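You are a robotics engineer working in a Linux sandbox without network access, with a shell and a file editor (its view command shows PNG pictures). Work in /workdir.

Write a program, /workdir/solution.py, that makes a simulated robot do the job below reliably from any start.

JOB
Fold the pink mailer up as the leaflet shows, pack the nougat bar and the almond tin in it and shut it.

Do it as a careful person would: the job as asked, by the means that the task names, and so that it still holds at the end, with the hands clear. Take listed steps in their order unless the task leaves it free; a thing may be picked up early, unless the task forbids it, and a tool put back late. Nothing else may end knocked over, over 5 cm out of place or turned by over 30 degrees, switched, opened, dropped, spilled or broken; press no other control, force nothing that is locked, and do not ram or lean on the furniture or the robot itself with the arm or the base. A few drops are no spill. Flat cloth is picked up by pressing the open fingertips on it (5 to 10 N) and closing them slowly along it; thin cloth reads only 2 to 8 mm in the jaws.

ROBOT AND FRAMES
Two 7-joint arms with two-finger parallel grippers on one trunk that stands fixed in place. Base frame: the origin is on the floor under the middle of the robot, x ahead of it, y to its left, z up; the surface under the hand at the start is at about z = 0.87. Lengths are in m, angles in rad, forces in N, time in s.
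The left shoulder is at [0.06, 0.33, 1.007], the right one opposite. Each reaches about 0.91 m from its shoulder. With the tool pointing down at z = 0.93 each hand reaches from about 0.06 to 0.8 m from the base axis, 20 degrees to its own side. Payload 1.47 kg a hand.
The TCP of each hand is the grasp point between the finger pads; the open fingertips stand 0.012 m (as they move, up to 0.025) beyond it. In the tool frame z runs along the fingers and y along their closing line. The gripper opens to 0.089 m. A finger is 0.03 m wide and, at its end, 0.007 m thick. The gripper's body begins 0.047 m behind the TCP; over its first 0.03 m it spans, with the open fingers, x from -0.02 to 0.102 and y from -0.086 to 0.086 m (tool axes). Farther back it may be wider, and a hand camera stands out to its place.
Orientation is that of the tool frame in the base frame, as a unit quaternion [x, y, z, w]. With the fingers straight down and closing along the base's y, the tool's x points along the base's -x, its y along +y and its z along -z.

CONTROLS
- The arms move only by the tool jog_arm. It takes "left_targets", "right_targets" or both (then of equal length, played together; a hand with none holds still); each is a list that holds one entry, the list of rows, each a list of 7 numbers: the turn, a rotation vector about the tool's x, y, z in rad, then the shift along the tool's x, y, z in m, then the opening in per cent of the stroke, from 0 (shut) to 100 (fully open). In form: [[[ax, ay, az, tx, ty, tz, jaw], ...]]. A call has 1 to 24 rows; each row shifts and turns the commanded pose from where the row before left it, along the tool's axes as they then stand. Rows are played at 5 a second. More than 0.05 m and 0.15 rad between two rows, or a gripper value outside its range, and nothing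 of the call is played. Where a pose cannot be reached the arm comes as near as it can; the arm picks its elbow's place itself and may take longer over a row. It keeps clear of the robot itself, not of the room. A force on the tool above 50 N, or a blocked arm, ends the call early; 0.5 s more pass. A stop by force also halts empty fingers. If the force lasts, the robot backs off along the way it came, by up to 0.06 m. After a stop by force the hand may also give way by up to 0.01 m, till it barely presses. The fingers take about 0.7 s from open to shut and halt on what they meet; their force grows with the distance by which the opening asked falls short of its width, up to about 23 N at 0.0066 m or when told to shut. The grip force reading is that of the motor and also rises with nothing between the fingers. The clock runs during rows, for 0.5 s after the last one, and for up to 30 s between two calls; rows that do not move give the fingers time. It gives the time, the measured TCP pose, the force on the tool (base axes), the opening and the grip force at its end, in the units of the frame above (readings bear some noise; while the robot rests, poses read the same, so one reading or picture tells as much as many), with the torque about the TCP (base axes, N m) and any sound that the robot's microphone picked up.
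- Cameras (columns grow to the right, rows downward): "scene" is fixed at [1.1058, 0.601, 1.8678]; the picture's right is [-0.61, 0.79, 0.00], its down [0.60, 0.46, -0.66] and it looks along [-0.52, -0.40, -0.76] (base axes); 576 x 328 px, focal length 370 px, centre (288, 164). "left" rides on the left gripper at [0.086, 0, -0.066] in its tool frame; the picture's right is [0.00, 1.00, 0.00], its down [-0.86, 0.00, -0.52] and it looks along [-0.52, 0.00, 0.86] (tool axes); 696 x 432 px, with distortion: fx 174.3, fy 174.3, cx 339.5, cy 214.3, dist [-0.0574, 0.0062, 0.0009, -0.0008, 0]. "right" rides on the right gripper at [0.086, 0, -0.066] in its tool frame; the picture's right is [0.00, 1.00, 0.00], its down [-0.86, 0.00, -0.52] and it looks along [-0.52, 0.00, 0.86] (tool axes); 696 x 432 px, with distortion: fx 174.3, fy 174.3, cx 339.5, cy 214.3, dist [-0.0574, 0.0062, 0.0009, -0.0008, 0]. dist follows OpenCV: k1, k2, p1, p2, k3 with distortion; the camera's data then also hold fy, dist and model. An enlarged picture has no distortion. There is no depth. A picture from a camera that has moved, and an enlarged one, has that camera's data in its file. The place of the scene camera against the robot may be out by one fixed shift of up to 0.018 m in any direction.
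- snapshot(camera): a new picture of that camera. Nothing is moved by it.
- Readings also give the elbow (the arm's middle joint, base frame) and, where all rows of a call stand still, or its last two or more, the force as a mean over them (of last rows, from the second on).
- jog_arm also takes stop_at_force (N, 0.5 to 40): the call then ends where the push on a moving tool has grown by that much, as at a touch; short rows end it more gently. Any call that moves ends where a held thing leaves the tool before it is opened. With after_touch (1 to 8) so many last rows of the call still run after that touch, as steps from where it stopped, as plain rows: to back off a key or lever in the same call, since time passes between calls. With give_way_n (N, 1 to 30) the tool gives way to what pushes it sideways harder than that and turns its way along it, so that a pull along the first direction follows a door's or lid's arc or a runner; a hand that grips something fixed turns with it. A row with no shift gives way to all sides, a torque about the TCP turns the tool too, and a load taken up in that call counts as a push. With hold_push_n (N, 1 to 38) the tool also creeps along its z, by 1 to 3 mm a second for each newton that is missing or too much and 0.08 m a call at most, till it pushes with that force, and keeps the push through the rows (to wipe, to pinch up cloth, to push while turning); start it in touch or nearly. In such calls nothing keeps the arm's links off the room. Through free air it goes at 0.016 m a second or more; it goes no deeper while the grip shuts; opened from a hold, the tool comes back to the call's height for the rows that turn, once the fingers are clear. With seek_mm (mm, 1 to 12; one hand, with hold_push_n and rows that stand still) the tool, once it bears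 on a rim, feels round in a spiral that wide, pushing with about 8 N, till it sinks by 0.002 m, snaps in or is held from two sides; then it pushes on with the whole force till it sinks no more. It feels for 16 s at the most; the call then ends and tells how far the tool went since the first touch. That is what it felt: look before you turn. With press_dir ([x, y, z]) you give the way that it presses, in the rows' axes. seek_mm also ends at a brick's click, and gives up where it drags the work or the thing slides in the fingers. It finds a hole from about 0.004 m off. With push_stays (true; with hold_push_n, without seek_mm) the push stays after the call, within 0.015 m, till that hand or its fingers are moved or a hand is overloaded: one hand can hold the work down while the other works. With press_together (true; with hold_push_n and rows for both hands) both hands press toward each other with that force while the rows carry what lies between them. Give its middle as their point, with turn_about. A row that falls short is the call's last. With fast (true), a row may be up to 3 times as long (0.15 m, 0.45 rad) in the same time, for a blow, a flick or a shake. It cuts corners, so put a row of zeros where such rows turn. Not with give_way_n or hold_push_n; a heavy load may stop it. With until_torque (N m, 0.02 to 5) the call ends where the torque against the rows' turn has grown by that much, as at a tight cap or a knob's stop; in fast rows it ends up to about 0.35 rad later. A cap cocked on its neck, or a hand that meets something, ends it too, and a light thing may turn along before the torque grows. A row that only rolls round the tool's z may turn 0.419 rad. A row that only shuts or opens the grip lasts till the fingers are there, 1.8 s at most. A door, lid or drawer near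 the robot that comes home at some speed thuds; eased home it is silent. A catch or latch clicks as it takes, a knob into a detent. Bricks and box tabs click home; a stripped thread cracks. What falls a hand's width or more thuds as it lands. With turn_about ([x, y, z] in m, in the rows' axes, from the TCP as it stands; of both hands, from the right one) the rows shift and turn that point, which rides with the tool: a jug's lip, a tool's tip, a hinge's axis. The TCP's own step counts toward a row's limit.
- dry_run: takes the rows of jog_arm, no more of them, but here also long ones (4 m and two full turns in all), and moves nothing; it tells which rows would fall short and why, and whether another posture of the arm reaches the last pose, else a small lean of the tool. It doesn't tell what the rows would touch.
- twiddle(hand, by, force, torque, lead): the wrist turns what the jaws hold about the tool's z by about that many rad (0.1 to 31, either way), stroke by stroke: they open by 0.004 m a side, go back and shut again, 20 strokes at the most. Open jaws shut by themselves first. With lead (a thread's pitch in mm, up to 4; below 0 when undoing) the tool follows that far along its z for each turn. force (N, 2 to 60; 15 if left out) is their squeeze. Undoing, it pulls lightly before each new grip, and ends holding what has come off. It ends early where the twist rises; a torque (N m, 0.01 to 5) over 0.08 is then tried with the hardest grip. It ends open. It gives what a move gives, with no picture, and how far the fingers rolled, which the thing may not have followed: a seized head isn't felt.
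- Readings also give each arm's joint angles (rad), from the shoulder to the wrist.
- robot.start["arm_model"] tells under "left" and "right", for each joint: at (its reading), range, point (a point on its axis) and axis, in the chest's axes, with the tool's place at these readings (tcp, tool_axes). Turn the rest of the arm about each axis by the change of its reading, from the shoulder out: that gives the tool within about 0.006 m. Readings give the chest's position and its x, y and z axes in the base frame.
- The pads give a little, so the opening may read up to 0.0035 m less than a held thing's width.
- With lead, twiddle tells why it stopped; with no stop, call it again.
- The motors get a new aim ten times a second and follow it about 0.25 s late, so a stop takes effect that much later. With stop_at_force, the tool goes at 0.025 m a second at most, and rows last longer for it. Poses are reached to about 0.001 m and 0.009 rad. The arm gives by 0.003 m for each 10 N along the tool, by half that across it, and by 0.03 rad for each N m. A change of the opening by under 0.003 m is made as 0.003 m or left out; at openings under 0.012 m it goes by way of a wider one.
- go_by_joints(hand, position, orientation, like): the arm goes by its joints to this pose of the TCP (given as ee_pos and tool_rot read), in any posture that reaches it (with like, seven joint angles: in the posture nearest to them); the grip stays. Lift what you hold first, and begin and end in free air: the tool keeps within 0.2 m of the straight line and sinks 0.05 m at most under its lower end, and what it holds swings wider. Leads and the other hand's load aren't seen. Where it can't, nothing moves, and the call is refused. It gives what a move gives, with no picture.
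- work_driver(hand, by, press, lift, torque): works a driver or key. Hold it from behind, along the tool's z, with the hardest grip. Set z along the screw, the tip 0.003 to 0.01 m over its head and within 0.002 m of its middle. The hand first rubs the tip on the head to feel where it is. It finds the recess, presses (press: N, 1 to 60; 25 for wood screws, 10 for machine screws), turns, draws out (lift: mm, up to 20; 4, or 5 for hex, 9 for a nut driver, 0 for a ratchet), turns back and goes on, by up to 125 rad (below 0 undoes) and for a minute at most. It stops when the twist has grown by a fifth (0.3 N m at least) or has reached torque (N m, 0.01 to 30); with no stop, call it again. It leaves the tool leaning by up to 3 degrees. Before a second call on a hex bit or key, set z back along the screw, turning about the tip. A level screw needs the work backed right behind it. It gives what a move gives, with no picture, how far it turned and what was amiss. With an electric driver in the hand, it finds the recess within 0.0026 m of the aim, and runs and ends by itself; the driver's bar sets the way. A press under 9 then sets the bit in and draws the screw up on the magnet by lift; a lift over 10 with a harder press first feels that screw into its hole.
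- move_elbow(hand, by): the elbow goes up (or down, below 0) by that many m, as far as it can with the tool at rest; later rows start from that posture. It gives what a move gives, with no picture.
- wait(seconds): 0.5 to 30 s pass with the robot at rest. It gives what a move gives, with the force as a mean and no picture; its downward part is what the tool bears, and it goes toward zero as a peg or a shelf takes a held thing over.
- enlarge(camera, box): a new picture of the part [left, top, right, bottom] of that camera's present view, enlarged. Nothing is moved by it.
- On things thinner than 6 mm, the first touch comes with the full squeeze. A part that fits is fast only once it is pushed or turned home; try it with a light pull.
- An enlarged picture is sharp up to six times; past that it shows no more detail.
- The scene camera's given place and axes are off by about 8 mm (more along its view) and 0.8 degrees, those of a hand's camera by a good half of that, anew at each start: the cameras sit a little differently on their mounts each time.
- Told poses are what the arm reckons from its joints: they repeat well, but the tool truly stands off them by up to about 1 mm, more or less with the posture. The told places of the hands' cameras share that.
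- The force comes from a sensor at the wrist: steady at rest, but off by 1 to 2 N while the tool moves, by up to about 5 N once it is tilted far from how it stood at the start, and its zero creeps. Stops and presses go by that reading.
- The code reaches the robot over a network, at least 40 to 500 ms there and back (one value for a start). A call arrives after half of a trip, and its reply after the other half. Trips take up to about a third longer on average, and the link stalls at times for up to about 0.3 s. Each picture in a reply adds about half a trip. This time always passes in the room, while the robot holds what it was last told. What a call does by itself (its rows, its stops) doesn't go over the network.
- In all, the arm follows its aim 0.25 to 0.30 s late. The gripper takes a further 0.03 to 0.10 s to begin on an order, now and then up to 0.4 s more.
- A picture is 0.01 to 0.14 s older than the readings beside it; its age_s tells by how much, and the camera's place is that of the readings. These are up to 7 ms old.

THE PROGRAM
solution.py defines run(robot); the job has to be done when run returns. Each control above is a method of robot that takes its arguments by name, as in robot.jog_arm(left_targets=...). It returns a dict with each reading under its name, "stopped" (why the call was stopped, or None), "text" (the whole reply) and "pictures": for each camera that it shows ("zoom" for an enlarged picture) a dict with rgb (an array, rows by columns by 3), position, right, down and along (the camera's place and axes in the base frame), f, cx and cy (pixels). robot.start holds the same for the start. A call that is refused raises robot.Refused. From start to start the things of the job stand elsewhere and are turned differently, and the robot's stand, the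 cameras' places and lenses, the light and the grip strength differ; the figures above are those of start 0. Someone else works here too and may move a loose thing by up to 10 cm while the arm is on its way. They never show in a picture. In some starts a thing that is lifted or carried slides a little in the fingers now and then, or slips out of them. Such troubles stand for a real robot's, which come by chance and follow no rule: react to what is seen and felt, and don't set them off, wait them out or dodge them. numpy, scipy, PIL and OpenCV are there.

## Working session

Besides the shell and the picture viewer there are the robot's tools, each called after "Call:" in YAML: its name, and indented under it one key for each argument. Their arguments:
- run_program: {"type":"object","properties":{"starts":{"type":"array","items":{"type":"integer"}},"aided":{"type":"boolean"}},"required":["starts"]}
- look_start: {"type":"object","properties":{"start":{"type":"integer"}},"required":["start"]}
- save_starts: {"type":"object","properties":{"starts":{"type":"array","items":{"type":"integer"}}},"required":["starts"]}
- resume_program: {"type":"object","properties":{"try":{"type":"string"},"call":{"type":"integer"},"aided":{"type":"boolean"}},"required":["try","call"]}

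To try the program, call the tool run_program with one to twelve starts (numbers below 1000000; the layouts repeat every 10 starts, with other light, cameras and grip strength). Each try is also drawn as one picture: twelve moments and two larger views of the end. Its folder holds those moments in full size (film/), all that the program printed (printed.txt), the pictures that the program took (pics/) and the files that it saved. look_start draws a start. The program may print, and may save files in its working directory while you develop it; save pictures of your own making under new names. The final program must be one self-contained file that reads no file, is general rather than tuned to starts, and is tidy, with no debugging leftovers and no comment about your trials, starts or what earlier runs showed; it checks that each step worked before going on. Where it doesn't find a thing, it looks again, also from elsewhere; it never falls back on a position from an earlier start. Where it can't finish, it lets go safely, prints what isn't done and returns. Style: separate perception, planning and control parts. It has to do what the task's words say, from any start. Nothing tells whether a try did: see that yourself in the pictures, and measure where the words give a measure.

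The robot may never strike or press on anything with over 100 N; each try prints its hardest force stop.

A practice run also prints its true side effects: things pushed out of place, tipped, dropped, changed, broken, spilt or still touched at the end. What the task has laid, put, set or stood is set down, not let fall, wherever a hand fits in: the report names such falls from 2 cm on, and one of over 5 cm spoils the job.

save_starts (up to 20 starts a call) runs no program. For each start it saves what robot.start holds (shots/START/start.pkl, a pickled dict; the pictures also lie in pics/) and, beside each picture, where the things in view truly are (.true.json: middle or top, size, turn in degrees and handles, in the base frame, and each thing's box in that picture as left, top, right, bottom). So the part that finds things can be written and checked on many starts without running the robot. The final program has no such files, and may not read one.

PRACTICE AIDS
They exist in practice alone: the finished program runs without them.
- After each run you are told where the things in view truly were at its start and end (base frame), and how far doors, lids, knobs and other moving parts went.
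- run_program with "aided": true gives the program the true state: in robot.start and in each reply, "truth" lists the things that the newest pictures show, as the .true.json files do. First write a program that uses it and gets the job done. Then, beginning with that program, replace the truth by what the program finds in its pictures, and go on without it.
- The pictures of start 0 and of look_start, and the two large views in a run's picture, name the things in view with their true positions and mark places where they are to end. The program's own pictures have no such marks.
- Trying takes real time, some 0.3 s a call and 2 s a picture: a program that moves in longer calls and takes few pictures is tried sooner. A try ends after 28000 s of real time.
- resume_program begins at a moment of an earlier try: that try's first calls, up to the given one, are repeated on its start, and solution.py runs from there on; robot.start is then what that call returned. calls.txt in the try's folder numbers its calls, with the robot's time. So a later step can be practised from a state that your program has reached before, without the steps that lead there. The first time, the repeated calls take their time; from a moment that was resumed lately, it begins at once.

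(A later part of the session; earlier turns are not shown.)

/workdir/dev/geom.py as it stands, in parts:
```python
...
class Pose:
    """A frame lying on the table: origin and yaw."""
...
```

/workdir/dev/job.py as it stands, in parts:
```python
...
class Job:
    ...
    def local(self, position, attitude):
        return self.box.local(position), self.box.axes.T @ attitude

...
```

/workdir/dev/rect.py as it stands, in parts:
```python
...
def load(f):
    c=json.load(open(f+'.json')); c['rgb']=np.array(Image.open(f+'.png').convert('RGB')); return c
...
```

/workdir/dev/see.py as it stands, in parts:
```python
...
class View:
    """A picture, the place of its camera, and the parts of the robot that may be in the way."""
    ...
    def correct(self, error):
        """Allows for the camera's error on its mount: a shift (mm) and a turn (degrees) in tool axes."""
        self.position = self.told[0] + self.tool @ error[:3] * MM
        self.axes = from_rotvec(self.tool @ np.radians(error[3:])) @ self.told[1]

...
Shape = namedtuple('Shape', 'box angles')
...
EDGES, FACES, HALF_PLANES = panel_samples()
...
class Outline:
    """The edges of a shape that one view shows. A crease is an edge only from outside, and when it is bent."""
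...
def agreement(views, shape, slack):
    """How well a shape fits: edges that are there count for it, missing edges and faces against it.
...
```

```bash
cd /workdir/dev; cat ctl.py dbg.py x2.py r1.py mk.sh
```

```text
# ----------------------------------------------------------------------------------------
# Control: moving the hands
# ----------------------------------------------------------------------------------------

ROW_S = 0.2
MAX_ROWS = 24
STAY = (None, None, None)
TOUCHED, LOST, SHORT = 'changed by as much', 'left the tool', 'out of reach'


class Trouble(Exception):
    """A step did not go as it should."""


class Hands:
    """Plays tool paths on the robot and keeps track of what each hand was last told."""

    def __init__(self, robot):
        self.robot = robot
        self.reading = robot.start
        self.clicks = 0
        self.models = {hand: ArmModel(robot.start, hand) for hand in HANDS}
        self.aim = {hand: self.pose(hand) for hand in HANDS}
        self.jaw = {hand: min(STROKE, self.opening(hand)) for hand in HANDS}

    def pose(self, hand):
        return (np.array(self.reading[hand + '_ee_pos'], float),
                Rotation.from_quat(self.reading[hand + '_tool_rot']).as_matrix())

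    def opening(self, hand):
        return self.reading[hand + '_opening'] / MM

    def joints(self, hand):
        return np.array(self.reading[hand + '_joint angles'], float)

    def rest(self, seconds):
        self.reading = self.robot.wait(seconds=seconds)

    def take_bearings(self, hand):
        """Go on from where the hand truly is."""
        self.aim[hand] = self.pose(hand)

    def shifted(self, hand, offset):
        """A waypoint `offset` (mm, base axes) from the hand's aim."""
        return self.aim[hand][0] + np.asarray(offset, float) * MM, None, None

    def ease_off(self, hand, offset):
        """Leaves a contact by `offset` (mm, base axes) and takes fresh bearings in free air."""
        self.move(hand, [self.shifted(hand, offset)], speed=0.06, dwell=1, roughly=True)
        self.take_bearings(hand)

    def spaced(self, hand, path, speed, spin):
        """One waypoint for each row along `path`, a list of (position, attitude, opening) in
        which None stands for "as before"."""
        marks = [(*self.aim[hand], self.jaw[hand])]
        for waypoint in path:
            position, attitude, jaw = marks[-1]
            goal, goal_attitude, goal_jaw = (old if new is None else new for old, new in zip(marks[-1], waypoint))
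            swing, twist = swing_of(attitude), twist_of(attitude)
            more_swing = swing_of(goal_attitude) - swing
            more_twist = self.roll_between(hand, (position, attitude), (goal, goal_attitude))
            count = int(np.ceil(max(1.0, np.linalg.norm(goal - position) / (speed * ROW_S),
                                    (np.linalg.norm(more_swing) + abs(more_twist)) / (spin * ROW_S)) - 1e-6))
            for part in np.arange(1, count + 1) / count:
                turned = from_rotvec(swing + more_swing * part) @ tool_attitude(np.degrees(twist + more_twist * part))
                marks.append((position + (goal - position) * part, turned, jaw + (goal_jaw - jaw) * part))
        return marks[1:]

    def rows(self, hand, marks):
        rows = []
        for (position, attitude, *_), (goal, goal_attitude, jaw) in zip([self.aim[hand]] + marks, marks):
            row = *rotvec(attitude.T @ goal_attitude), *(attitude.T @ (goal - position)), np.clip(100.0 * jaw / STROKE, 0.0, 100.0)
            rows.append([float(value) if abs(value) > 1e-9 else 0.0 for value in row])
        return rows

    @staticmethod
    def roll_between(hand, first, second):
        """The roll from one pose to another that does not wind the last joint past its stop."""
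        short = wrap(twist_of(second[1]) - twist_of(first[1]))
        if abs(short) < 0.6:
            return short

        def unwound(position, attitude):
            bearing = bearing_of(hand, position - 0.25 * attitude[:, 2])
            return bearing + wrap(twist_of(attitude) - bearing)

        return unwound(*second) - unwound(*first)

    def move(self, hand, path, **options):
        """Moves one hand along a path; tells whether a touch that was asked for ended it."""
        return self.move_together({hand: path}, **options)

    def move_together(self, paths, speed=0.2, spin=0.7, dwell=0, carrying=False, roughly=False, **options):
        """Fingers that touch card on both sides count for the robot as holding it, so its report of a lost
        grip is heeded only while `carrying`. A path that is to be followed `roughly` goes on where it falls short."""
        restarts = 0
        paths = {hand: list(path) + [STAY] * dwell for hand, path in paths.items()}
        while any(paths.values()):
            paths = {hand: self.spaced(hand, path or [STAY], speed, spin) for hand, path in paths.items()}
            length = max(map(len, paths.values()))
            paths = {hand: marks + marks[-1:] * (length - len(marks)) for hand, marks in paths.items()}
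            played = length // -(-length // MAX_ROWS)
            stopped = self.play({hand: marks[:played] for hand, marks in paths.items()}, options)
            if stopped and TOUCHED in stopped:
                return True
            if stopped:
                restarts += 1
                if restarts > 6 or not (LOST in stopped and not carrying or SHORT in stopped and roughly):
                    raise Trouble(stopped)
                row = re.search(r'row (\d+)', stopped)
                played = (int(row.group(1)) if row else played) + (1 if SHORT in stopped else -1)
            paths = {hand: marks[played:] for hand, marks in paths.items()}
        return False

    def play(self, paths, options):
        """One call to the arms; gives the reason why it was stopped, or None."""
        targets = {hand + '_targets': [self.rows(hand, marks)] for hand, marks in paths.items()}
        try:
            self.reading = self.robot.jog_arm(**targets, **options)
        except self.robot.Refused as refusal:
            raise Trouble(str(refusal)) from refusal
        lines = self.reading['text'].splitlines()
        self.clicks += sum(line.count('click') for line in lines if line.startswith('heard'))
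        stopped = self.reading['stopped'] or next((line for line in lines if SHORT in line), None)
        for hand, marks in paths.items():
            self.aim[hand], self.jaw[hand] = marks[-1][:2], marks[-1][2]
            if stopped or 'hold_push_n' in options:
                self.take_bearings(hand)
        return stopped

    def feel_way(self, hand, path, newtons=8.0, **options):
        """Moves slowly along a path on which nothing should be."""
        if self.move(hand, path, stop_at_force=newtons, **options):
            raise Trouble(f'something is in the way of the {hand} hand')

    def push(self, hand, path, direction, newtons, **options):
        """Moves along a path while pushing toward `direction` (base axes) with a steady force."""
        way = self.aim[hand][1].T @ unit(direction)
        return self.move(hand, path, hold_push_n=float(newtons), press_dir=[float(v) for v in way], **options)

    def go_plainly(self, hand, position, attitude):
        """Goes to a pose in the arm's plain posture, unless the arm has much that posture already or cannot."""
        plain = self.models[hand].posture(position, attitude)
        if plain is None or np.abs(plain - self.joints(hand)).max() < 0.6:
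            return
        try:
            self.reading = self.robot.go_by_joints(hand=hand, position=position.tolist(), like=plain.tolist(),
                                                   orientation=Rotation.from_matrix(attitude).as_quat().tolist())
        except self.robot.Refused:
            return
        self.take_bearings(hand)


import pickle, os, sys
np.set_printoptions(precision=1, suppress=True, linewidth=200)
NAMED = {'front wall': 'front', 'back wall': 'back', 'lid': 'lid', 'tuck flap': 'tuck'}
for _s in SIDES:
    NAMED.update({f'{_s} front ear': f'{_s} front ear', f'{_s} back ear': f'{_s} back ear', f'{_s} outer wall': f'{_s} outer', f'{_s} wall top': f'{_s} top', f'{_s} inner wall': f'{_s} inner', f'{_s} lid wing': f'{_s} wing'})
def abbr(n): return n if ' ' not in n else ''.join(w[0] for w in n.split()).upper()
def true_angles(r):
    return {NAMED[t['name'][12:]]: t['now'] for t in r.get('truth', []) if t['name'][12:] in NAMED}
def true_thing(r, name):
    return next((t for t in r.get('truth', []) if t['name'] == name), None)
def true_box(r):
    m = true_thing(r, 'pink mailer')
    if m is None: return None
    a = np.radians(m['yaw']); c = np.array(m['centre'][:2]); A = [np.zeros(2)]; B = [c]
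    for t in r['truth']:
        n = NAMED.get(t['name'][12:])
        if n and PANELS[n].parent == 'floor':
            A.append(PANELS[n].pivot[:2] * MM); B.append(np.array(t['pivot'][:2]))
    A = np.array(A); B = np.array(B); ac = A - A.mean(0); bc = B - B.mean(0)
    w = 0.003
    a = np.arctan2((ac[:, 0] * bc[:, 1] - ac[:, 1] * bc[:, 0]).sum() + w * np.sin(a), (ac * bc).sum() + w * np.cos(a))
    o = B.mean(0) - turn(UP, a)[:2, :2] @ A.mean(0)
    return Pose(o[0], o[1], 0.87, a)
class Spy:
    """wraps the robot: logs every call"""
    def __init__(s, robot, first):
        s._r = robot; s.start = dict(robot.start); s.n = first; s.last = robot.start; s.known = {}; s.seen = {}; s.Refused = robot.Refused; s.job = None; s.t = 0.0; s.trace = []
        s.log = open('log.txt', 'w'); s.full = open('full.txt', 'w')
        if first:
            s.start['arm_model'] = pickle.load(open(f'/workdir/runs/{RESUME}/states.pkl', 'rb'))['arm_model']
            s.start['pictures'] = {k: s.snapshot(camera=k)['pictures'][k] for k in HANDS}
    def __getattr__(s, name):
        def call(**kw):
            f = sys._getframe(1); chain = []
            while f:
                if type(f.f_locals.get('self')).__name__ == 'Dev' and f.f_code.co_name not in ('move', 'achieve', 'work', '<lambda>', '<genexpr>'): chain.append(f'{f.f_code.co_name}:{f.f_lineno - f.f_code.co_firstlineno}')
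                f = f.f_back
            where = '<'.join(chain[:2])
            try: r = s.last = getattr(s._r, name)(**kw)
            except s.Refused as e: s.n += 1; s.say(f'  !! #{s.n} {where} {name} REFUSED', str(e)[:250]); raise
            s.n += 1; s.t = r.get('time_s', s.t)
            for t in r.get('truth', []): s.known[t['name']] = t
            known = ('time_s', 'left_', 'right_', 'chest', 'right joints', 'left joints')
            odd = [l for l in r['text'].split('\n') if not l.startswith(known) and 'changed by as much' not in l and 'times; it' not in l and l != 'taken' and not l.startswith(('stops so far', 'hardest press'))]
            loud = [l for l in odd if 'left the tool' not in l]
            if loud: s.say(f'  !! #{s.n} {where}', ' | '.join(loud)[:230])
            box = s.job and s.job.box or Pose(0, 0, TABLE_Z, 0); out = ''
            for h in HANDS:
                if h + '_targets' in kw or kw.get('hand') == h:
                    R = Rotation.from_quat(r[h + '_tool_rot']).as_matrix(); o = r[h + '_opening'] / MM
                    out += f" {h[0]} tip={box.local(np.array(r[h + '_ee_pos']) + R[:, 2] * tip_length(o) * MM)} F={np.round(np.array(r[h + '_ft_force']) @ box.axes).astype(int)} op={o:.1f} el={r[h + '_elbow'][2] * 100:.0f}"
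                    s.trace.append((s.n, where, h, r[h + '_joint angles'])); pickle.dump(s.trace, open('trace.pkl', 'wb'))
            now = {abbr(k): round(v) for k, v in true_angles(r).items()}; ch = {k: v for k, v in now.items() if abs(s.seen.get(k, 0) - v) > 1}; s.seen.update(ch)
            t = true_box(r)
            if t is not None and not t.is_near(box, 3.0, 1.5): out += f' off={box.local(t.origin)[:2]},{np.degrees(wrap(t.yaw - box.yaw)):.0f}'
            print(f'#{s.n} {s.t:.0f}s {where} {name if name != "jog_arm" else ""}{out}', ' '.join(f'{k}={v}' for k, v in ch.items()), 'STOP ' + r['stopped'][:40] if r.get('stopped') else '', file=s.full, flush=True)
            return r
        return call
    def say(s, *a):
        print(*a, file=s.log, flush=True); print(*a, file=s.full, flush=True)

STATE = ('box', 'angles', 'locked', 'handle', 'load')
def pack_state(v):
    return ('pose', *v.origin, v.yaw) if isinstance(v, Pose) else v
class Dev(Job):
    def __init__(s, robot):
        first = CALL if 'arm_model' not in robot.start else 0
        spy = Spy(robot, first); super().__init__(spy); s.robot = spy; spy.job = s; s.say = spy.say; s.k = 0; s.skip = None
        s.states = {'arm_model': spy.start['arm_model']}
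        if first:
            st = pickle.load(open(f'/workdir/runs/{RESUME}/states.pkl', 'rb'))[first]
            s.box = Pose(*st['box']); s.angles, s.locked, s.handle, s.eyes.errors, s.skip = st['angles'], st['locked'], st['handle'], st['errors'], st['step']
            s.hands.aim, s.hands.jaw = st['aim'], st['jaw']
    def get_ready(s):
        if not s.skip: super().get_ready()
    def survey(s, elsewhere=False):
        if s.skip: return
        super().survey(elsewhere); s.say(f'#{s.robot.n} survey', s.box.origin[:2] * 1000, f'{np.degrees(s.box.yaw):.0f}')
    def achieve(s, step):
        if s.skip and step.name != s.skip: return
        s.skip = None
        s.states[s.robot.n] = dict(step=step.name, box=(*s.box.origin, s.box.yaw), angles=dict(s.angles), locked=set(s.locked), handle=s.handle, errors=dict(s.eyes.errors), aim=dict(s.hands.aim), jaw=dict(s.hands.jaw))
        pickle.dump(s.states, open('states.pkl', 'wb'))
        s.say(f'== #{s.robot.n} {s.robot.t:.0f}s', step.name)
        def act():
            try: step.act()
            except Trouble as t: s.say(f'  TROUBLE #{s.robot.n}', str(t)[:200]); raise
        def done():
            d = step.done()
            if not d: s.say(f'  NOT DONE #{s.robot.n}', ' '.join(f'{abbr(k)}={v:.0f}' for k, v in sorted(s.angles.items())))
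            return d
        super().achieve(step._replace(act=act, done=done))
        if step.name == STOP_AFTER: raise SystemExit
    def keep(s, tag, views, **more):
        s.k += 1; t = true_box(s.robot.last)
        vs = [dict(picture=dict(v.picture, rgb=cv2.imencode('.png', v.picture['rgb'])[1]), camera=v.camera, tool=v.tool, balls=v.balls) for v in views]
        pickle.dump(dict(tag=tag, n=s.robot.n, views=vs, true=t and (*t.origin, t.yaw), angles=true_angles({'truth': list(s.robot.known.values())}), errors=dict(s.eyes.errors),
                         known=s.robot.known, **more), open(f'look{s.k:02d}.pkl', 'wb'))
        return t
    def look(s, outcomes=(), swept=()):
        if s.skip: return
        prior = dict(prior=(*s.box.origin, s.box.yaw), prior_angles=dict(s.angles), outcomes=outcomes, swept=swept, locked=set(s.locked))
        try: super().look(outcomes, swept)
        finally:
            t = s.keep('look', s.views, found=(*s.box.origin, s.box.yaw), found_angles=dict(s.angles), **prior)
            truth = true_angles({'truth': list(s.robot.known.values())}); p = Pose(*prior['prior'])
            err = '' if t is None else f'err={t.local(s.box.origin)[:2]},{np.degrees(wrap(s.box.yaw - t.yaw)):.1f}'
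            named = set(swept) | {k for o in outcomes[:1] for k in o if 'ear' not in k}
            show = [k for k in sorted({*s.angles, *truth}) if k in named or (k in truth and abs(s.angle(k) - truth[k]) > 5.5)]
            s.say(f'#{s.robot.n} L{s.k}', ''.join(v.camera[0] for v in s.views), f'moved={p.local(s.box.origin)[:2]},{np.degrees(wrap(s.box.yaw - p.yaw)):.0f}', err, f'cov={coverage(s.views, Shape(s.box, s.angles)):.2f}',
                  ' '.join(f'{abbr(k)}={s.angle(k):.0f}' + (f'/{truth[k]:.0f}' if k in truth else '') for k in show))
    def in_tray(s, item):
        p = super().in_tray(item); t = s.robot.known.get(item.name)
        s.keep('tray ' + item.name, s.tray_views + s.views, found=(*s.box.origin, s.box.yaw))
        s.say('   in tray', item.name, p, t and s.box.local(t['centre'])); return p
    def has_load(s):
        ok = super().has_load(); item, spot = s.load; t = s.robot.known.get(item.name); p, R = s.hands.pose(item.hand)
        print('   load', ok, f'{s.hands.opening(item.hand):.1f}', t and (np.array(t['centre']) - p) @ R / MM, file=s.robot.full); return ok
RESUME, CALL, STOP_AFTER = '', 0, None
def run(robot):
    e = Dev(robot)
    try: e.work()
    except SystemExit: pass
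    except Exception:
        import traceback; e.say('CRASH', traceback.format_exc()[-900:]); print('CRASH')
    e.say(f'END #{e.robot.n} {e.robot.t:.0f}s')
#!/bin/bash
cd /workdir/dev; cat geom.py see.py plan.py ctl.py job.py dbg.py x2.py r1.py > ../solution.py; python3 -m py_compile ../solution.py
```

```bash
cd /workdir/runs; ls | tail -20; tail -30 043_start12/log.txt; cd 043_start12; ls; python3 - <<'E'
import pickle,cv2,numpy as np
d=pickle.load(open('look47.pkl','rb'))
print(d.keys(), [v['camera'] for v in d['views']], d['found_angles'], d['angles'])
ims=[cv2.imdecode(v['picture']['rgb'],1)[:,:,::-1] for v in d['views']]
print([i.shape for i in ims])
h=420
cv2.imwrite('/tmp/a.png',np.hstack([cv2.resize(i,(int(i.shape[1]*h/i.shape[0]),h)) for i in ims]))
E
```

```text
040_start4
040_start6
040_start8
041_start10
041_start11
041_start12
041_start13
041_start14
041_start15
041_start16
041_start17
041_start18
041_start19
042_start12
043_start11
043_start12
043_start15
043_start17
043_start19
044_start12
#349 L36 lr moved=[-0.5  6.9],-0 err=[-0.7 -0.8],-0.2 cov=0.92 
   in tray nougat bar [-0.  -6.   2.7] [ 1.9 -6.1 12. ]
== #349 864s draw the bar to the front wall
   in tray nougat bar [-0.  -6.   2.7] [ 1.9 -6.1 12. ]
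#358 L39 lr moved=[ 0.  -1.9],-0 err=[-0.6 -0.7],-0.2 cov=0.90 
   in tray nougat bar [ -0.  -27.    2.7] [  1.3 -26.5  12. ]
== #358 886s pack the almond tin
#366 L41 r moved=[-0.7 -0. ],-0 err=[-1.  -0.7],-0.4 cov=0.80 
#374 L42 lr moved=[1.  2.3],0 err=[-0.7 -0.7],-0.5 cov=0.92 
   in tray almond tin [-1.  21.   2.7] [-0.8 22.3 13. ]
== #374 919s crease the tuck flap
#376 L44 r moved=[-0.7 -0.1],-0 err=[-1.2 -0.8],-0.4 cov=0.81 
#379 L45 r moved=[-1.9 -0.6],-0 err=[-1.4 -0.7],-0.6 cov=0.78 
#389 L46 r moved=[-1.5 -0.1],0 err=[-1.6 -0.7],-0.0 cov=0.85 lid=-30/-32 tuck=65/66
== #389 963s shut the lid
#410 L47 rlr moved=[ 0.1 -1.9],1 err=[-0.3 -1.1],0.0 cov=0.95 lid=95/91 tuck=70/88
  NOT DONE #410 back=89 front=90 LBE=90 LFE=90 LI=90 LO=90 LT=90 LW=88 lid=95 RBE=90 RFE=90 RI=90 RO=90 RT=90 RW=88 tuck=70
#412 L48 r moved=[-1.1  0.4],-0 err=[-1.4 -0.9],-0.2 cov=0.89 tuck=70/88
#415 L49 r moved=[-1.9 -0.6],-0 err=[-2.2 -0.7],-0.3 cov=0.91 tuck=70/88
#437 L50 rlr moved=[ 0.9 -0.7],0 err=[-0.2 -1.4],-0.1 cov=0.95 lid=95/91 tuck=70/88
  NOT DONE #437 back=89 front=90 LBE=90 LFE=90 LI=90 LO=90 LT=90 LW=90 lid=95 RBE=90 RFE=90 RI=90 RO=90 RT=90 RW=88 tuck=70
#439 L51 r moved=[-1.   0.2],-0 err=[-1.5 -1.2],-0.2 cov=0.88 tuck=70/88
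#442 L52 r moved=[-2.3 -0.6],-0 err=[-2.4 -1.1],-0.1 cov=0.91 tuck=70/88
#463 L53 rlr moved=[ 1.3 -0.4],0 err=[-0.5 -1.5],-0.2 cov=0.96 lid=95/91 tuck=70/88
  NOT DONE #463 back=89 front=90 LBE=90 LFE=90 LI=90 LO=90 LT=90 LW=92 lid=95 RBE=90 RFE=90 RI=90 RO=90 RT=90 RW=88 tuck=70
#465 L54 r moved=[-0.9  0.5],-0 err=[-1.5 -0.7],-0.4 cov=0.90 tuck=70/88
#468 L55 r moved=[-2.3 -0.6],-0 err=[-2.1 -0.6],-0.1 cov=0.91 tuck=70/88
#490 L56 rlr moved=[ 1.2 -0.8],0 err=[-0.9 -1.1],0.1 cov=0.96 lid=95/91 tuck=70/88
  NOT DONE #490 back=89 front=90 LBE=90 LFE=90 LI=90 LO=90 LT=90 LW=94 lid=95 RBE=90 RFE=90 RI=90 RO=90 RT=90 RW=90 tuck=70
END #490 1251s
calls.txt
film
film.png
full.txt
log.txt
look01.pkl
look02.pkl
look03.pkl
look04.pkl
look05.pkl
look06.pkl
look07.pkl
look08.pkl
look09.pkl
look10.pkl
look11.pkl
look12.pkl
look13.pkl
look14.pkl
look15.pkl
look16.pkl
look17.pkl
look18.pkl
look19.pkl
look20.pkl
look21.pkl
look22.pkl
look23.pkl
look24.pkl
look25.pkl
look26.pkl
look27.pkl
look28.pkl
look29.pkl
look30.pkl
look31.pkl
look32.pkl
look33.pkl
look34.pkl
look35.pkl
look36.pkl
look37.pkl
look38.pkl
look39.pkl
look40.pkl
look41.pkl
look42.pkl
look43.pkl
look44.pkl
look45.pkl
look46.pkl
look47.pkl
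look48.pkl
look49.pkl
look50.pkl
look51.pkl
look52.pkl
look53.pkl
look54.pkl
look55.pkl
look56.pkl
pics
printed.txt
solution.py
states.pkl
dict_keys(['tag', 'n', 'views', 'true', 'angles', 'errors', 'known', 'found', 'found_angles', 'prior', 'prior_angles', 'outcomes', 'swept', 'locked']) ['right', 'left', 'right'] {'front': 90.0, 'right front ear': 90.0, 'left front ear': 90.0, 'tuck': np.float64(70.33749387316708), 'back': 89.0, 'lid': np.float64(94.6875700673166), 'right back ear': 90.0, 'left back ear': 90.0, 'left outer': 90.0, 'left top': 90.0, 'left inner': 90.0, 'right outer': 90.0, 'right top': 90.0, 'right inner': 90.0, 'right wing': np.float64(88.01464885239375), 'left wing': np.float64(87.80017969731442)} {'left inner': 86.7, 'left top': 92.6, 'left outer': 89.6, 'left front ear': 89.5, 'left back ear': 89.5, 'left wing': 89.0, 'right front ear': 89.7, 'front': 89.2, 'right outer': 89.6, 'right top': 92.8, 'right inner': 86.5, 'right back ear': 89.6, 'back': 91.1, 'right wing': 89.2, 'lid': 91.2, 'tuck': 88.4}
[(434, 696, 3), (434, 696, 3), (434, 696, 3)]
```

View /tmp/a.png

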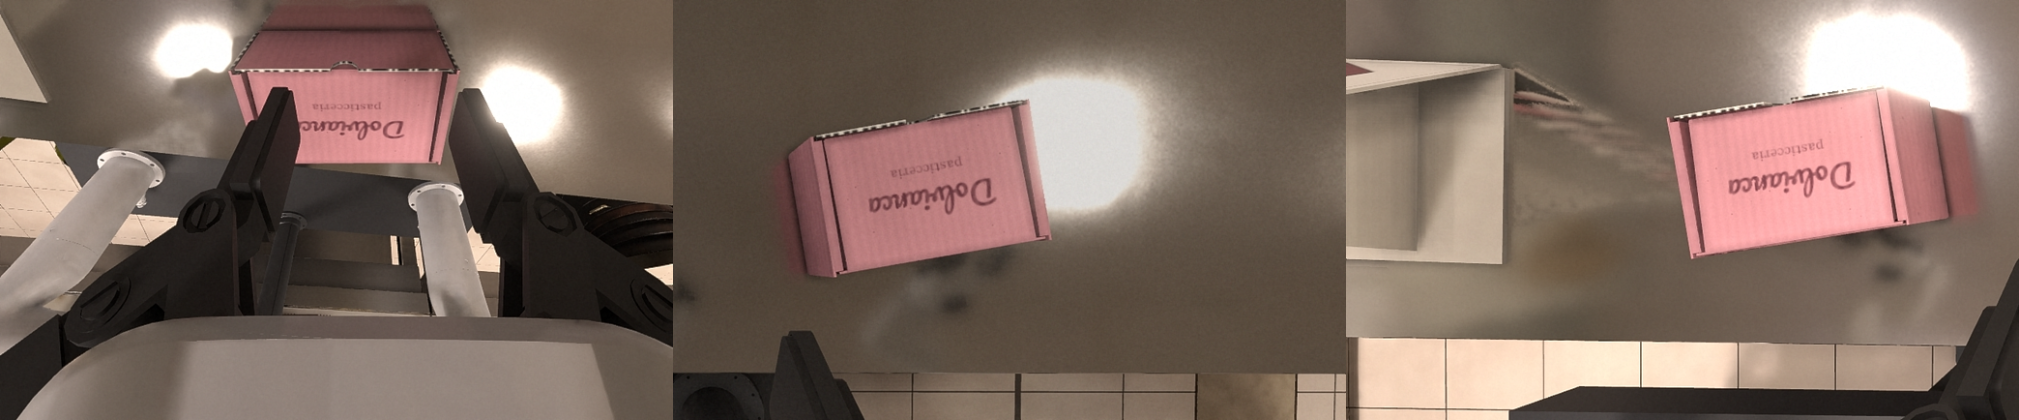

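```bash
cd /workdir/dev; cat > lk.py <<'E'
import pickle, glob, sys, time
src = ''.join(open(f'/workdir/dev/{f}.py').read() for f in ('geom','see','plan','ctl','job'))
exec(src)
np.set_printoptions(precision=1, suppress=True, linewidth=200)
def abbr(n): return n if ' ' not in n else ''.join(w[0] for w in n.split()).upper()
def load(path):
    d = pickle.load(open(path if path.startswith('/') else '/workdir/runs/' + path, 'rb'))
    vs = []
    for v in d['views']:
        V = View(dict(v['picture'], rgb=cv2.imdecode(v['picture']['rgb'], 1)), v['camera'], v['tool'], v['balls']); V.correct(d['errors'][v['camera']]); vs.append(V)
    d['views'] = vs
    return d
def draw(views, shapes, out='/tmp/a.png', h=420):
    ims = []
    for v in views:
        im = np.ascontiguousarray(v.picture['rgb'][:, :, ::-1])
        for s, c in zip(shapes, ((0, 255, 0), (255, 200, 0), (0, 255, 255))):
            for p in Outline(v, s).pixels: cv2.circle(im, tuple(int(round(x)) for x in p), 1, c, -1)
        ims.append(cv2.resize(im, (int(im.shape[1] * h / im.shape[0]), h)))
    cv2.imwrite(out, np.hstack(ims))
def shutlooks():
    for f in sorted(glob.glob('/workdir/runs/04[3-9]*/look*.pkl') + glob.glob('/workdir/runs/05*/look*.pkl')):
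        d = pickle.load(open(f, 'rb'))
        if d['tag'] == 'look' and d['outcomes'] and d['outcomes'][0].get('lid') == 91.0: yield f
E
cat > t1.py <<'E'
exec(open('lk.py').read())
for f in shutlooks():
    d = load(f); box = Pose(*d['found'])
    out = []
    for lid, tuck in ((91,89),(95,70),(91,70),(91,58),(80,58),(91,45),(60,70)):
        s = Shape(box, {**d['prior_angles'], 'lid': lid, 'tuck': tuck})
        out.append(f"{lid}/{tuck}:" + ','.join(f'{agreement([v], s, 2.5)[0]:.0f}' for v in d['views']))
    print(f[-22:], ' '.join(out))
E
python3 t1.py
```

```text
043_start12/look47.pkl 91/89:5,8,-8 95/70:29,18,2 91/70:1,-6,-1 91/58:2,-10,-27 80/58:4,-22,-53 91/45:11,-17,-34 60/70:2,-50,-61
043_start12/look50.pkl 91/89:1,12,-1 95/70:29,22,13 91/70:-1,-2,5 91/58:-1,-8,-19 80/58:1,-18,-47 91/45:7,-16,-28 60/70:2,-49,-56
043_start12/look53.pkl 91/89:-1,13,-3 95/70:28,24,10 91/70:-3,0,4 91/58:-3,-6,-22 80/58:-1,-16,-50 91/45:5,-13,-31 60/70:2,-46,-58
043_start12/look56.pkl 91/89:-2,11,-1 95/70:26,21,12 91/70:-4,-2,6 91/58:-4,-9,-19 80/58:-3,-20,-48 91/45:4,-16,-28 60/70:0,-49,-56
043_start17/look52.pkl 91/89:-55,-36,-97 95/70:-49,-31,-81 91/70:-54,-49,-88 91/58:-54,-51,-116 80/58:-38,-58,-118 91/45:-43,-42,-104 60/70:-35,-56,-108
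043_start17/look55.pkl 91/89:-3,24,-35 95/70:25,30,-28 91/70:-4,18,-28 91/58:-4,5,-56 80/58:-3,-6,-89 91/45:5,-4,-65 60/70:1,-36,-98
043_start17/look58.pkl 91/89:1,24,-33 95/70:29,31,-26 91/70:-1,23,-26 91/58:-1,6,-53 80/58:0,-7,-86 91/45:8,-4,-62 60/70:3,-35,-96
043_start17/look61.pkl 91/89:-6,18,-34 95/70:23,26,-25 91/70:-8,23,-27 91/58:-8,-1,-54 80/58:-8,-14,-84 91/45:1,-10,-62 60/70:-1,-39,-94
043_start19/look53.pkl 91/89:3,13,-4 95/70:28,20,9 91/70:-0,0,3 91/58:0,-4,-23 80/58:3,-16,-45 91/45:10,-13,-29 60/70:2,-46,-56
043_start19/look56.pkl 91/89:3,12,-4 95/70:31,22,10 91/70:0,1,2 91/58:1,-4,-24 80/58:5,-16,-50 91/45:9,-15,-32 60/70:3,-48,-57
043_start19/look59.pkl 91/89:2,14,-2 95/70:30,23,11 91/70:-1,2,4 91/58:0,-2,-23 80/58:3,-15,-49 91/45:8,-13,-30 60/70:1,-46,-55
043_start19/look62.pkl 91/89:1,14,1 95/70:29,23,15 91/70:-2,3,8 91/58:-2,-2,-19 80/58:0,-15,-45 91/45:7,-13,-27 60/70:0,-46,-53
```

```bash
cd /workdir/dev; cat > t2.py <<'E'
exec(open('lk.py').read())
d = load('043_start17/look52.pkl'); box = Pose(*d['found'])
print(Pose(*d['true']).local(box.origin), d['angles'])
draw(d['views'], [Shape(box, {**d['prior_angles'], 'lid': 91, 'tuck': 89})])
d = load('043_start12/look47.pkl'); box = Pose(*d['found'])
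draw(d['views'], [Shape(box, {**d['prior_angles'], 'lid': 91, 'tuck': 89})], '/tmp/b.png')
cv2.imwrite('/tmp/a.png', np.vstack([cv2.imread('/tmp/a.png'), cv2.imread('/tmp/b.png')]))
E
python3 t2.py; grep -A3 "shut the lid" ../runs/043_start17/log.txt
```

```text
[-0.5 -0.9  0. ] {'left front ear': 89.5, 'left inner': 89.4, 'left top': 90.0, 'left outer': 89.6, 'front': 90.8, 'left back ear': 89.5, 'right front ear': 89.5, 'back': 91.1, 'left wing': 89.7, 'lid': 48.7, 'tuck': 55.6, 'right wing': 90.5, 'right back ear': 89.9, 'right outer': 89.6, 'right top': 92.9, 'right inner': 86.4}
== #421 961s shut the lid
  !! #422 hover:2<swing_lid:3 hardest press of base, trunk or arm so far: 51 N
  !! #423 swing_lid:4<shut:2 hardest press of base, trunk or arm so far: 51 N
  !! #424 swing_lid:5<shut:2 hardest press of base, trunk or arm so far: 51 N
```

View /tmp/a.png

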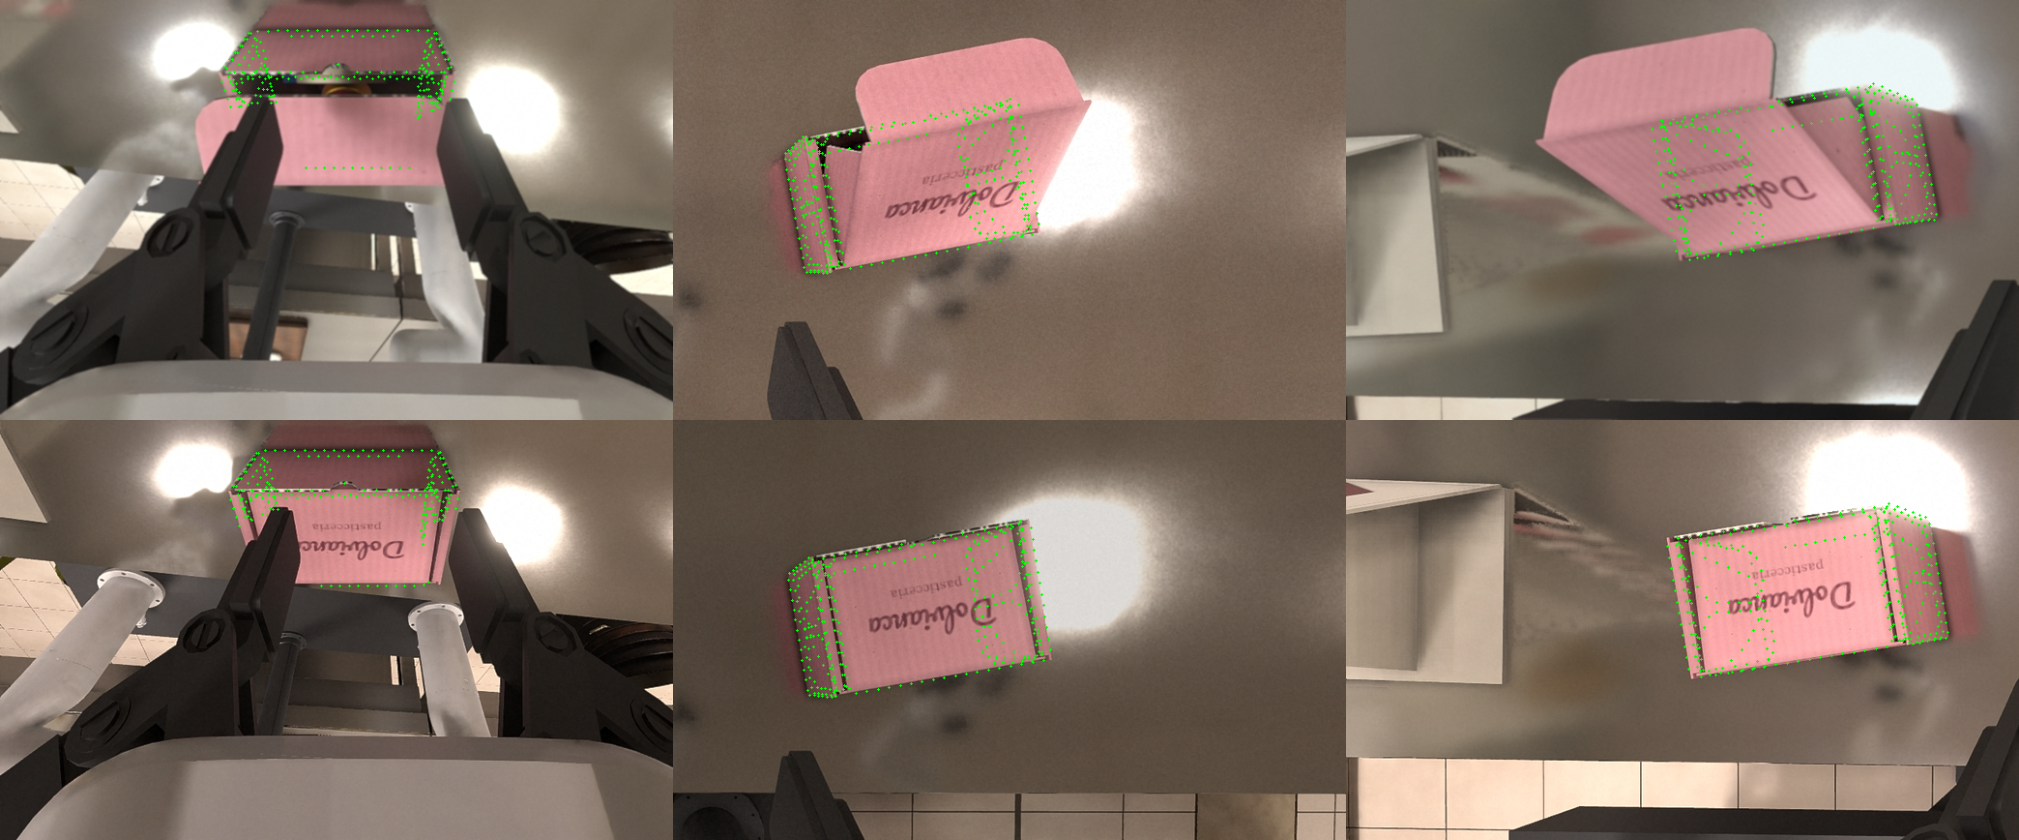

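```bash
cd /workdir/dev; python3 - <<'E'
exec(open('lk.py').read())
print(HALF_PLANES[0][:6])
E
awk -v a=405 -v b=445 '/^#[0-9]+ /{n=substr($1,2)+0; if(n>=a&&n<=b)print}' ../runs/043_start17/full.txt | cut -c1-200; echo; awk -v a=389 -v b=410 '/^#[0-9]+ /{n=substr($1,2)+0; if(n>=a&&n<=b)print}' ../runs/043_start12/full.txt | cut -c1-200
```

```text
[[  1.    0.  -88.4]
 [  0.    1.  -56.5]
 [ -1.    0.  -88.4]
 [  0.   -1.  -56.5]
 [  0.    0.    0. ]
 [  0.    0.    0. ]]
#405 920s look:6 enlarge  
#406 920s look:6 enlarge  
#406 L47 lr moved=[ 0.6 -0.7],0 err=[-0.9 -1.1],0.2 cov=0.88 
#407 927s hover:2<pin:6  l tip=[106.9   0.4  87.3] F=[ 0 -1  0] op=60.1  
#408 927s look:6<pin:7 enlarge  
#408 L49 r moved=[-0.7  0.6],-0 err=[-1.6 -0.5],-0.0 cov=0.79 
#409 929s pin:10<crease_tuck:1  l tip=[100.5  -0.5  65.4] F=[ 0 -1  0] op=60.1  
#410 932s pin:11<crease_tuck:1  l tip=[97.3 -2.5 62. ] F=[ 5  3 20] op=62.0  
#411 932s look:6<pin:12 enlarge  
#411 L50 r moved=[-2.6 -0.9],-0 err=[-2.3 -0.8],-0.1 cov=0.79 
#412 938s hover:2<crease_tuck:3  r tip=[-28.3 127.  247.3] F=[ 0 -1  0] op=58.9  
#413 939s crease_tuck:4  r tip=[-27.3 116.3 189. ] F=[0 0 0] op=58.9  
#414 942s crease_tuck:5  r tip=[-27.9 116.3 189.2] F=[-1 -1  0] op=2.7  
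#415 945s crease_tuck:9  r tip=[-28.  132.1 132.9] F=[0 5 5] op=2.7 tuck=116 lid=-61 
#416 952s crease_tuck:10 wait  
#417 954s crease_tuck:12  r tip=[-28.1 115.8 173.6] F=[0 1 2] op=3.1 tuck=68 lid=-41 
#418 955s crease_tuck:13  r tip=[-27.9 115.8 173.4] F=[0 1 0] op=50.3 lid=-33 
#419 956s crease_tuck:14  r tip=[-27.4  91.4 221.2] F=[0 1 0] op=50.3  
#420 961s withdraw:1<crease_tuck:15  r tip=[-293.2   93.6  269.6] F=[ 0 -1  0] op=50.3  
#421 961s look:6 enlarge  
#421 L51 r moved=[-0.5  0.3],-0 err=[-2.3 -0.5],-0.2 cov=0.81 lid=-31/-33 tuck=66/67
#422 966s hover:2<swing_lid:3  r tip=[-28.  140.6 167.8] F=[ 0 -1  0] op=0.0  
#423 968s swing_lid:4<shut:2  r tip=[-28.3 139.7  97.5] F=[ 0 -1  0] op=0.0  
#424 972s swing_lid:5<shut:2  r tip=[-27.6 -15.2 114.3] F=[ 1 -1  1] op=0.0 lid=54 tuck=54 back=91 
#425 978s swing_lid:6<shut:2 wait  
#426 981s swing_lid:7<shut:2  r tip=[-27.7  51.9 151.9] F=[ 0 -1  0] op=0.0 lid=26 
#427 982s tuck_in:2<shut:3  r tip=[-28.   29.3 176.3] F=[ 0 -1  0] op=85.4  
#428 986s tuck_in:3<shut:3  r tip=[-27.6 -34.4 131.7] F=[0 0 0] op=85.4 lid=40 
#429 990s tuck_in:4<shut:3  r tip=[-27.8 -18.5 106.2] F=[ 0 -2  2] op=40.6 tuck=119 lid=48 
#430 992s tuck_in:5<shut:3  r tip=[-27.1 -27.4  86.9] F=[0 1 3] op=42.1 tuck=117 lid=61 
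#431 994s tuck_in:6<shut:3  r tip=[-27.7 -41.6  97.9] F=[0 0 2] op=64.0 tuck=71 
#432 997s tuck_in:7<shut:3  r tip=[-27.5 -48.3  67.6] F=[ 0  4 14] op=65.9 tuck=49 lid=86 
#433 999s tuck_in:8<shut:3  r tip=[-27.6 -47.5 120.7] F=[ 0 -1  0] op=63.6 tuck=56 lid=50 
#434 1000s shut:4  l tip=[99.7  1.  73.3] F=[0 0 1] op=59.3  STOP stopped in row 3 (left hand): the held t
#435 1002s shut:4  l tip=[100.2  -1.4 121.1] F=[ 0 -1  0] op=59.3  
#436 1007s withdraw:1<shut:5  l tip=[228.3  57.1 302. ] F=[ 0 -1  0] op=59.3 r tip=[-293.    94.5  272.1] F=[ 0 -2  0] op=63.6  
#437 1008s withdraw:4<shut:5 go_by_joints r tip=[-293.2   94.1  272.4] F=[ 0 -2  0] op=63.6  
#438 1012s shut:6 wait  
#439 1016s look_from:2<glance:3  r tip=[ -18.6 -103.1  154.5] F=[ 0 -1  0] op=63.6  
#440 1016s look_from:3<glance:3 enlarge  
#441 1019s withdraw:1<look_from:4  r tip=[-292.2   95.2  272.3] F=[ 1 -2  0] op=63.6  
#442 1019s look:6 enlarge  
#443 1019s look:6 enlarge  
#443 L52 rlr moved=[-0.4 -2.7],1 err=[-0.5 -0.9],-0.4 cov=0.62 lid=94/49 tuck=70/56
#444 1028s hover:2<pin:6  l tip=[105.9   0.   86.8] F=[ 0 -1  0] op=59.3  
#445 1028s look:6<pin:7 enlarge  
#445 L53 r moved=[-1.3  1.1],-0 err=[-1.6  0.1],-0.9 cov=0.52 lid=93/49 tuck=70/56

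#389 963s look:6 enlarge  
#389 L46 r moved=[-1.5 -0.1],0 err=[-1.6 -0.7],-0.0 cov=0.85 lid=-30/-32 tuck=65/66
#390 969s hover:2<swing_lid:3  r tip=[-26.5 140.8 168.8] F=[0 0 0] op=0.0  
#391 971s swing_lid:4<shut:2  r tip=[-28.7 140.3  97.5] F=[ 0 -1  0] op=0.0  
#392 975s swing_lid:5<shut:2  r tip=[-28.6 -14.1 114.3] F=[0 0 2] op=0.0 lid=54 tuck=60 LW=88 
#393 981s swing_lid:6<shut:2 wait  
#394 984s swing_lid:7<shut:2  r tip=[-28.7  52.8 152.3] F=[1 0 0] op=0.0 lid=25 
#395 986s tuck_in:2<shut:3  r tip=[-28.5  29.8 176.1] F=[ 0 -1  0] op=85.6  
#396 989s tuck_in:3<shut:3  r tip=[-28.3 -32.9 131.1] F=[-1  0  0] op=86.0 lid=40 
#397 993s tuck_in:4<shut:3  r tip=[-29.  -18.3 105.6] F=[ 0 -3  2] op=40.8 tuck=118 lid=50 
#398 996s tuck_in:5<shut:3  r tip=[-28.4 -25.8  86.4] F=[ 0 -2  3] op=41.6 lid=62 
#399 998s tuck_in:6<shut:3  r tip=[-28.2 -39.6  96.4] F=[0 2 2] op=64.3 tuck=106 
#400 1002s tuck_in:7<shut:3  r tip=[-28.5 -47.3  62.2] F=[0 0 6] op=64.3 lid=91 tuck=88 
#401 1004s tuck_in:8<shut:3  r tip=[-29.  -47.5 119.9] F=[0 0 0] op=63.6  
#402 1005s shut:4  l tip=[100.1   1.2  83.8] F=[0 0 0] op=59.6  STOP stopped in row 4 (left hand): the held t
#403 1007s shut:4  l tip=[101.4  -1.9 121.7] F=[0 0 0] op=59.6  
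#404 1012s withdraw:1<shut:5  l tip=[231.9  52.1 301.5] F=[0 0 0] op=59.6 r tip=[-289.6   84.9  272.1] F=[ 0 -1  0] op=63.6  
#405 1016s shut:6 wait  
#406 1019s look_from:2<glance:3  r tip=[ -18.9 -104.3  154.6] F=[ 0 -1  0] op=63.6  
#407 1019s look_from:3<glance:3 enlarge  
#408 1022s withdraw:1<look_from:4  r tip=[-289.6   85.7  272.2] F=[ 0 -1  0] op=63.6  
#409 1022s look:6 enlarge  
#410 1022s look:6 enlarge  
#410 L47 rlr moved=[ 0.1 -1.9],1 err=[-0.3 -1.1],0.0 cov=0.95 lid=95/91 tuck=70/88
```

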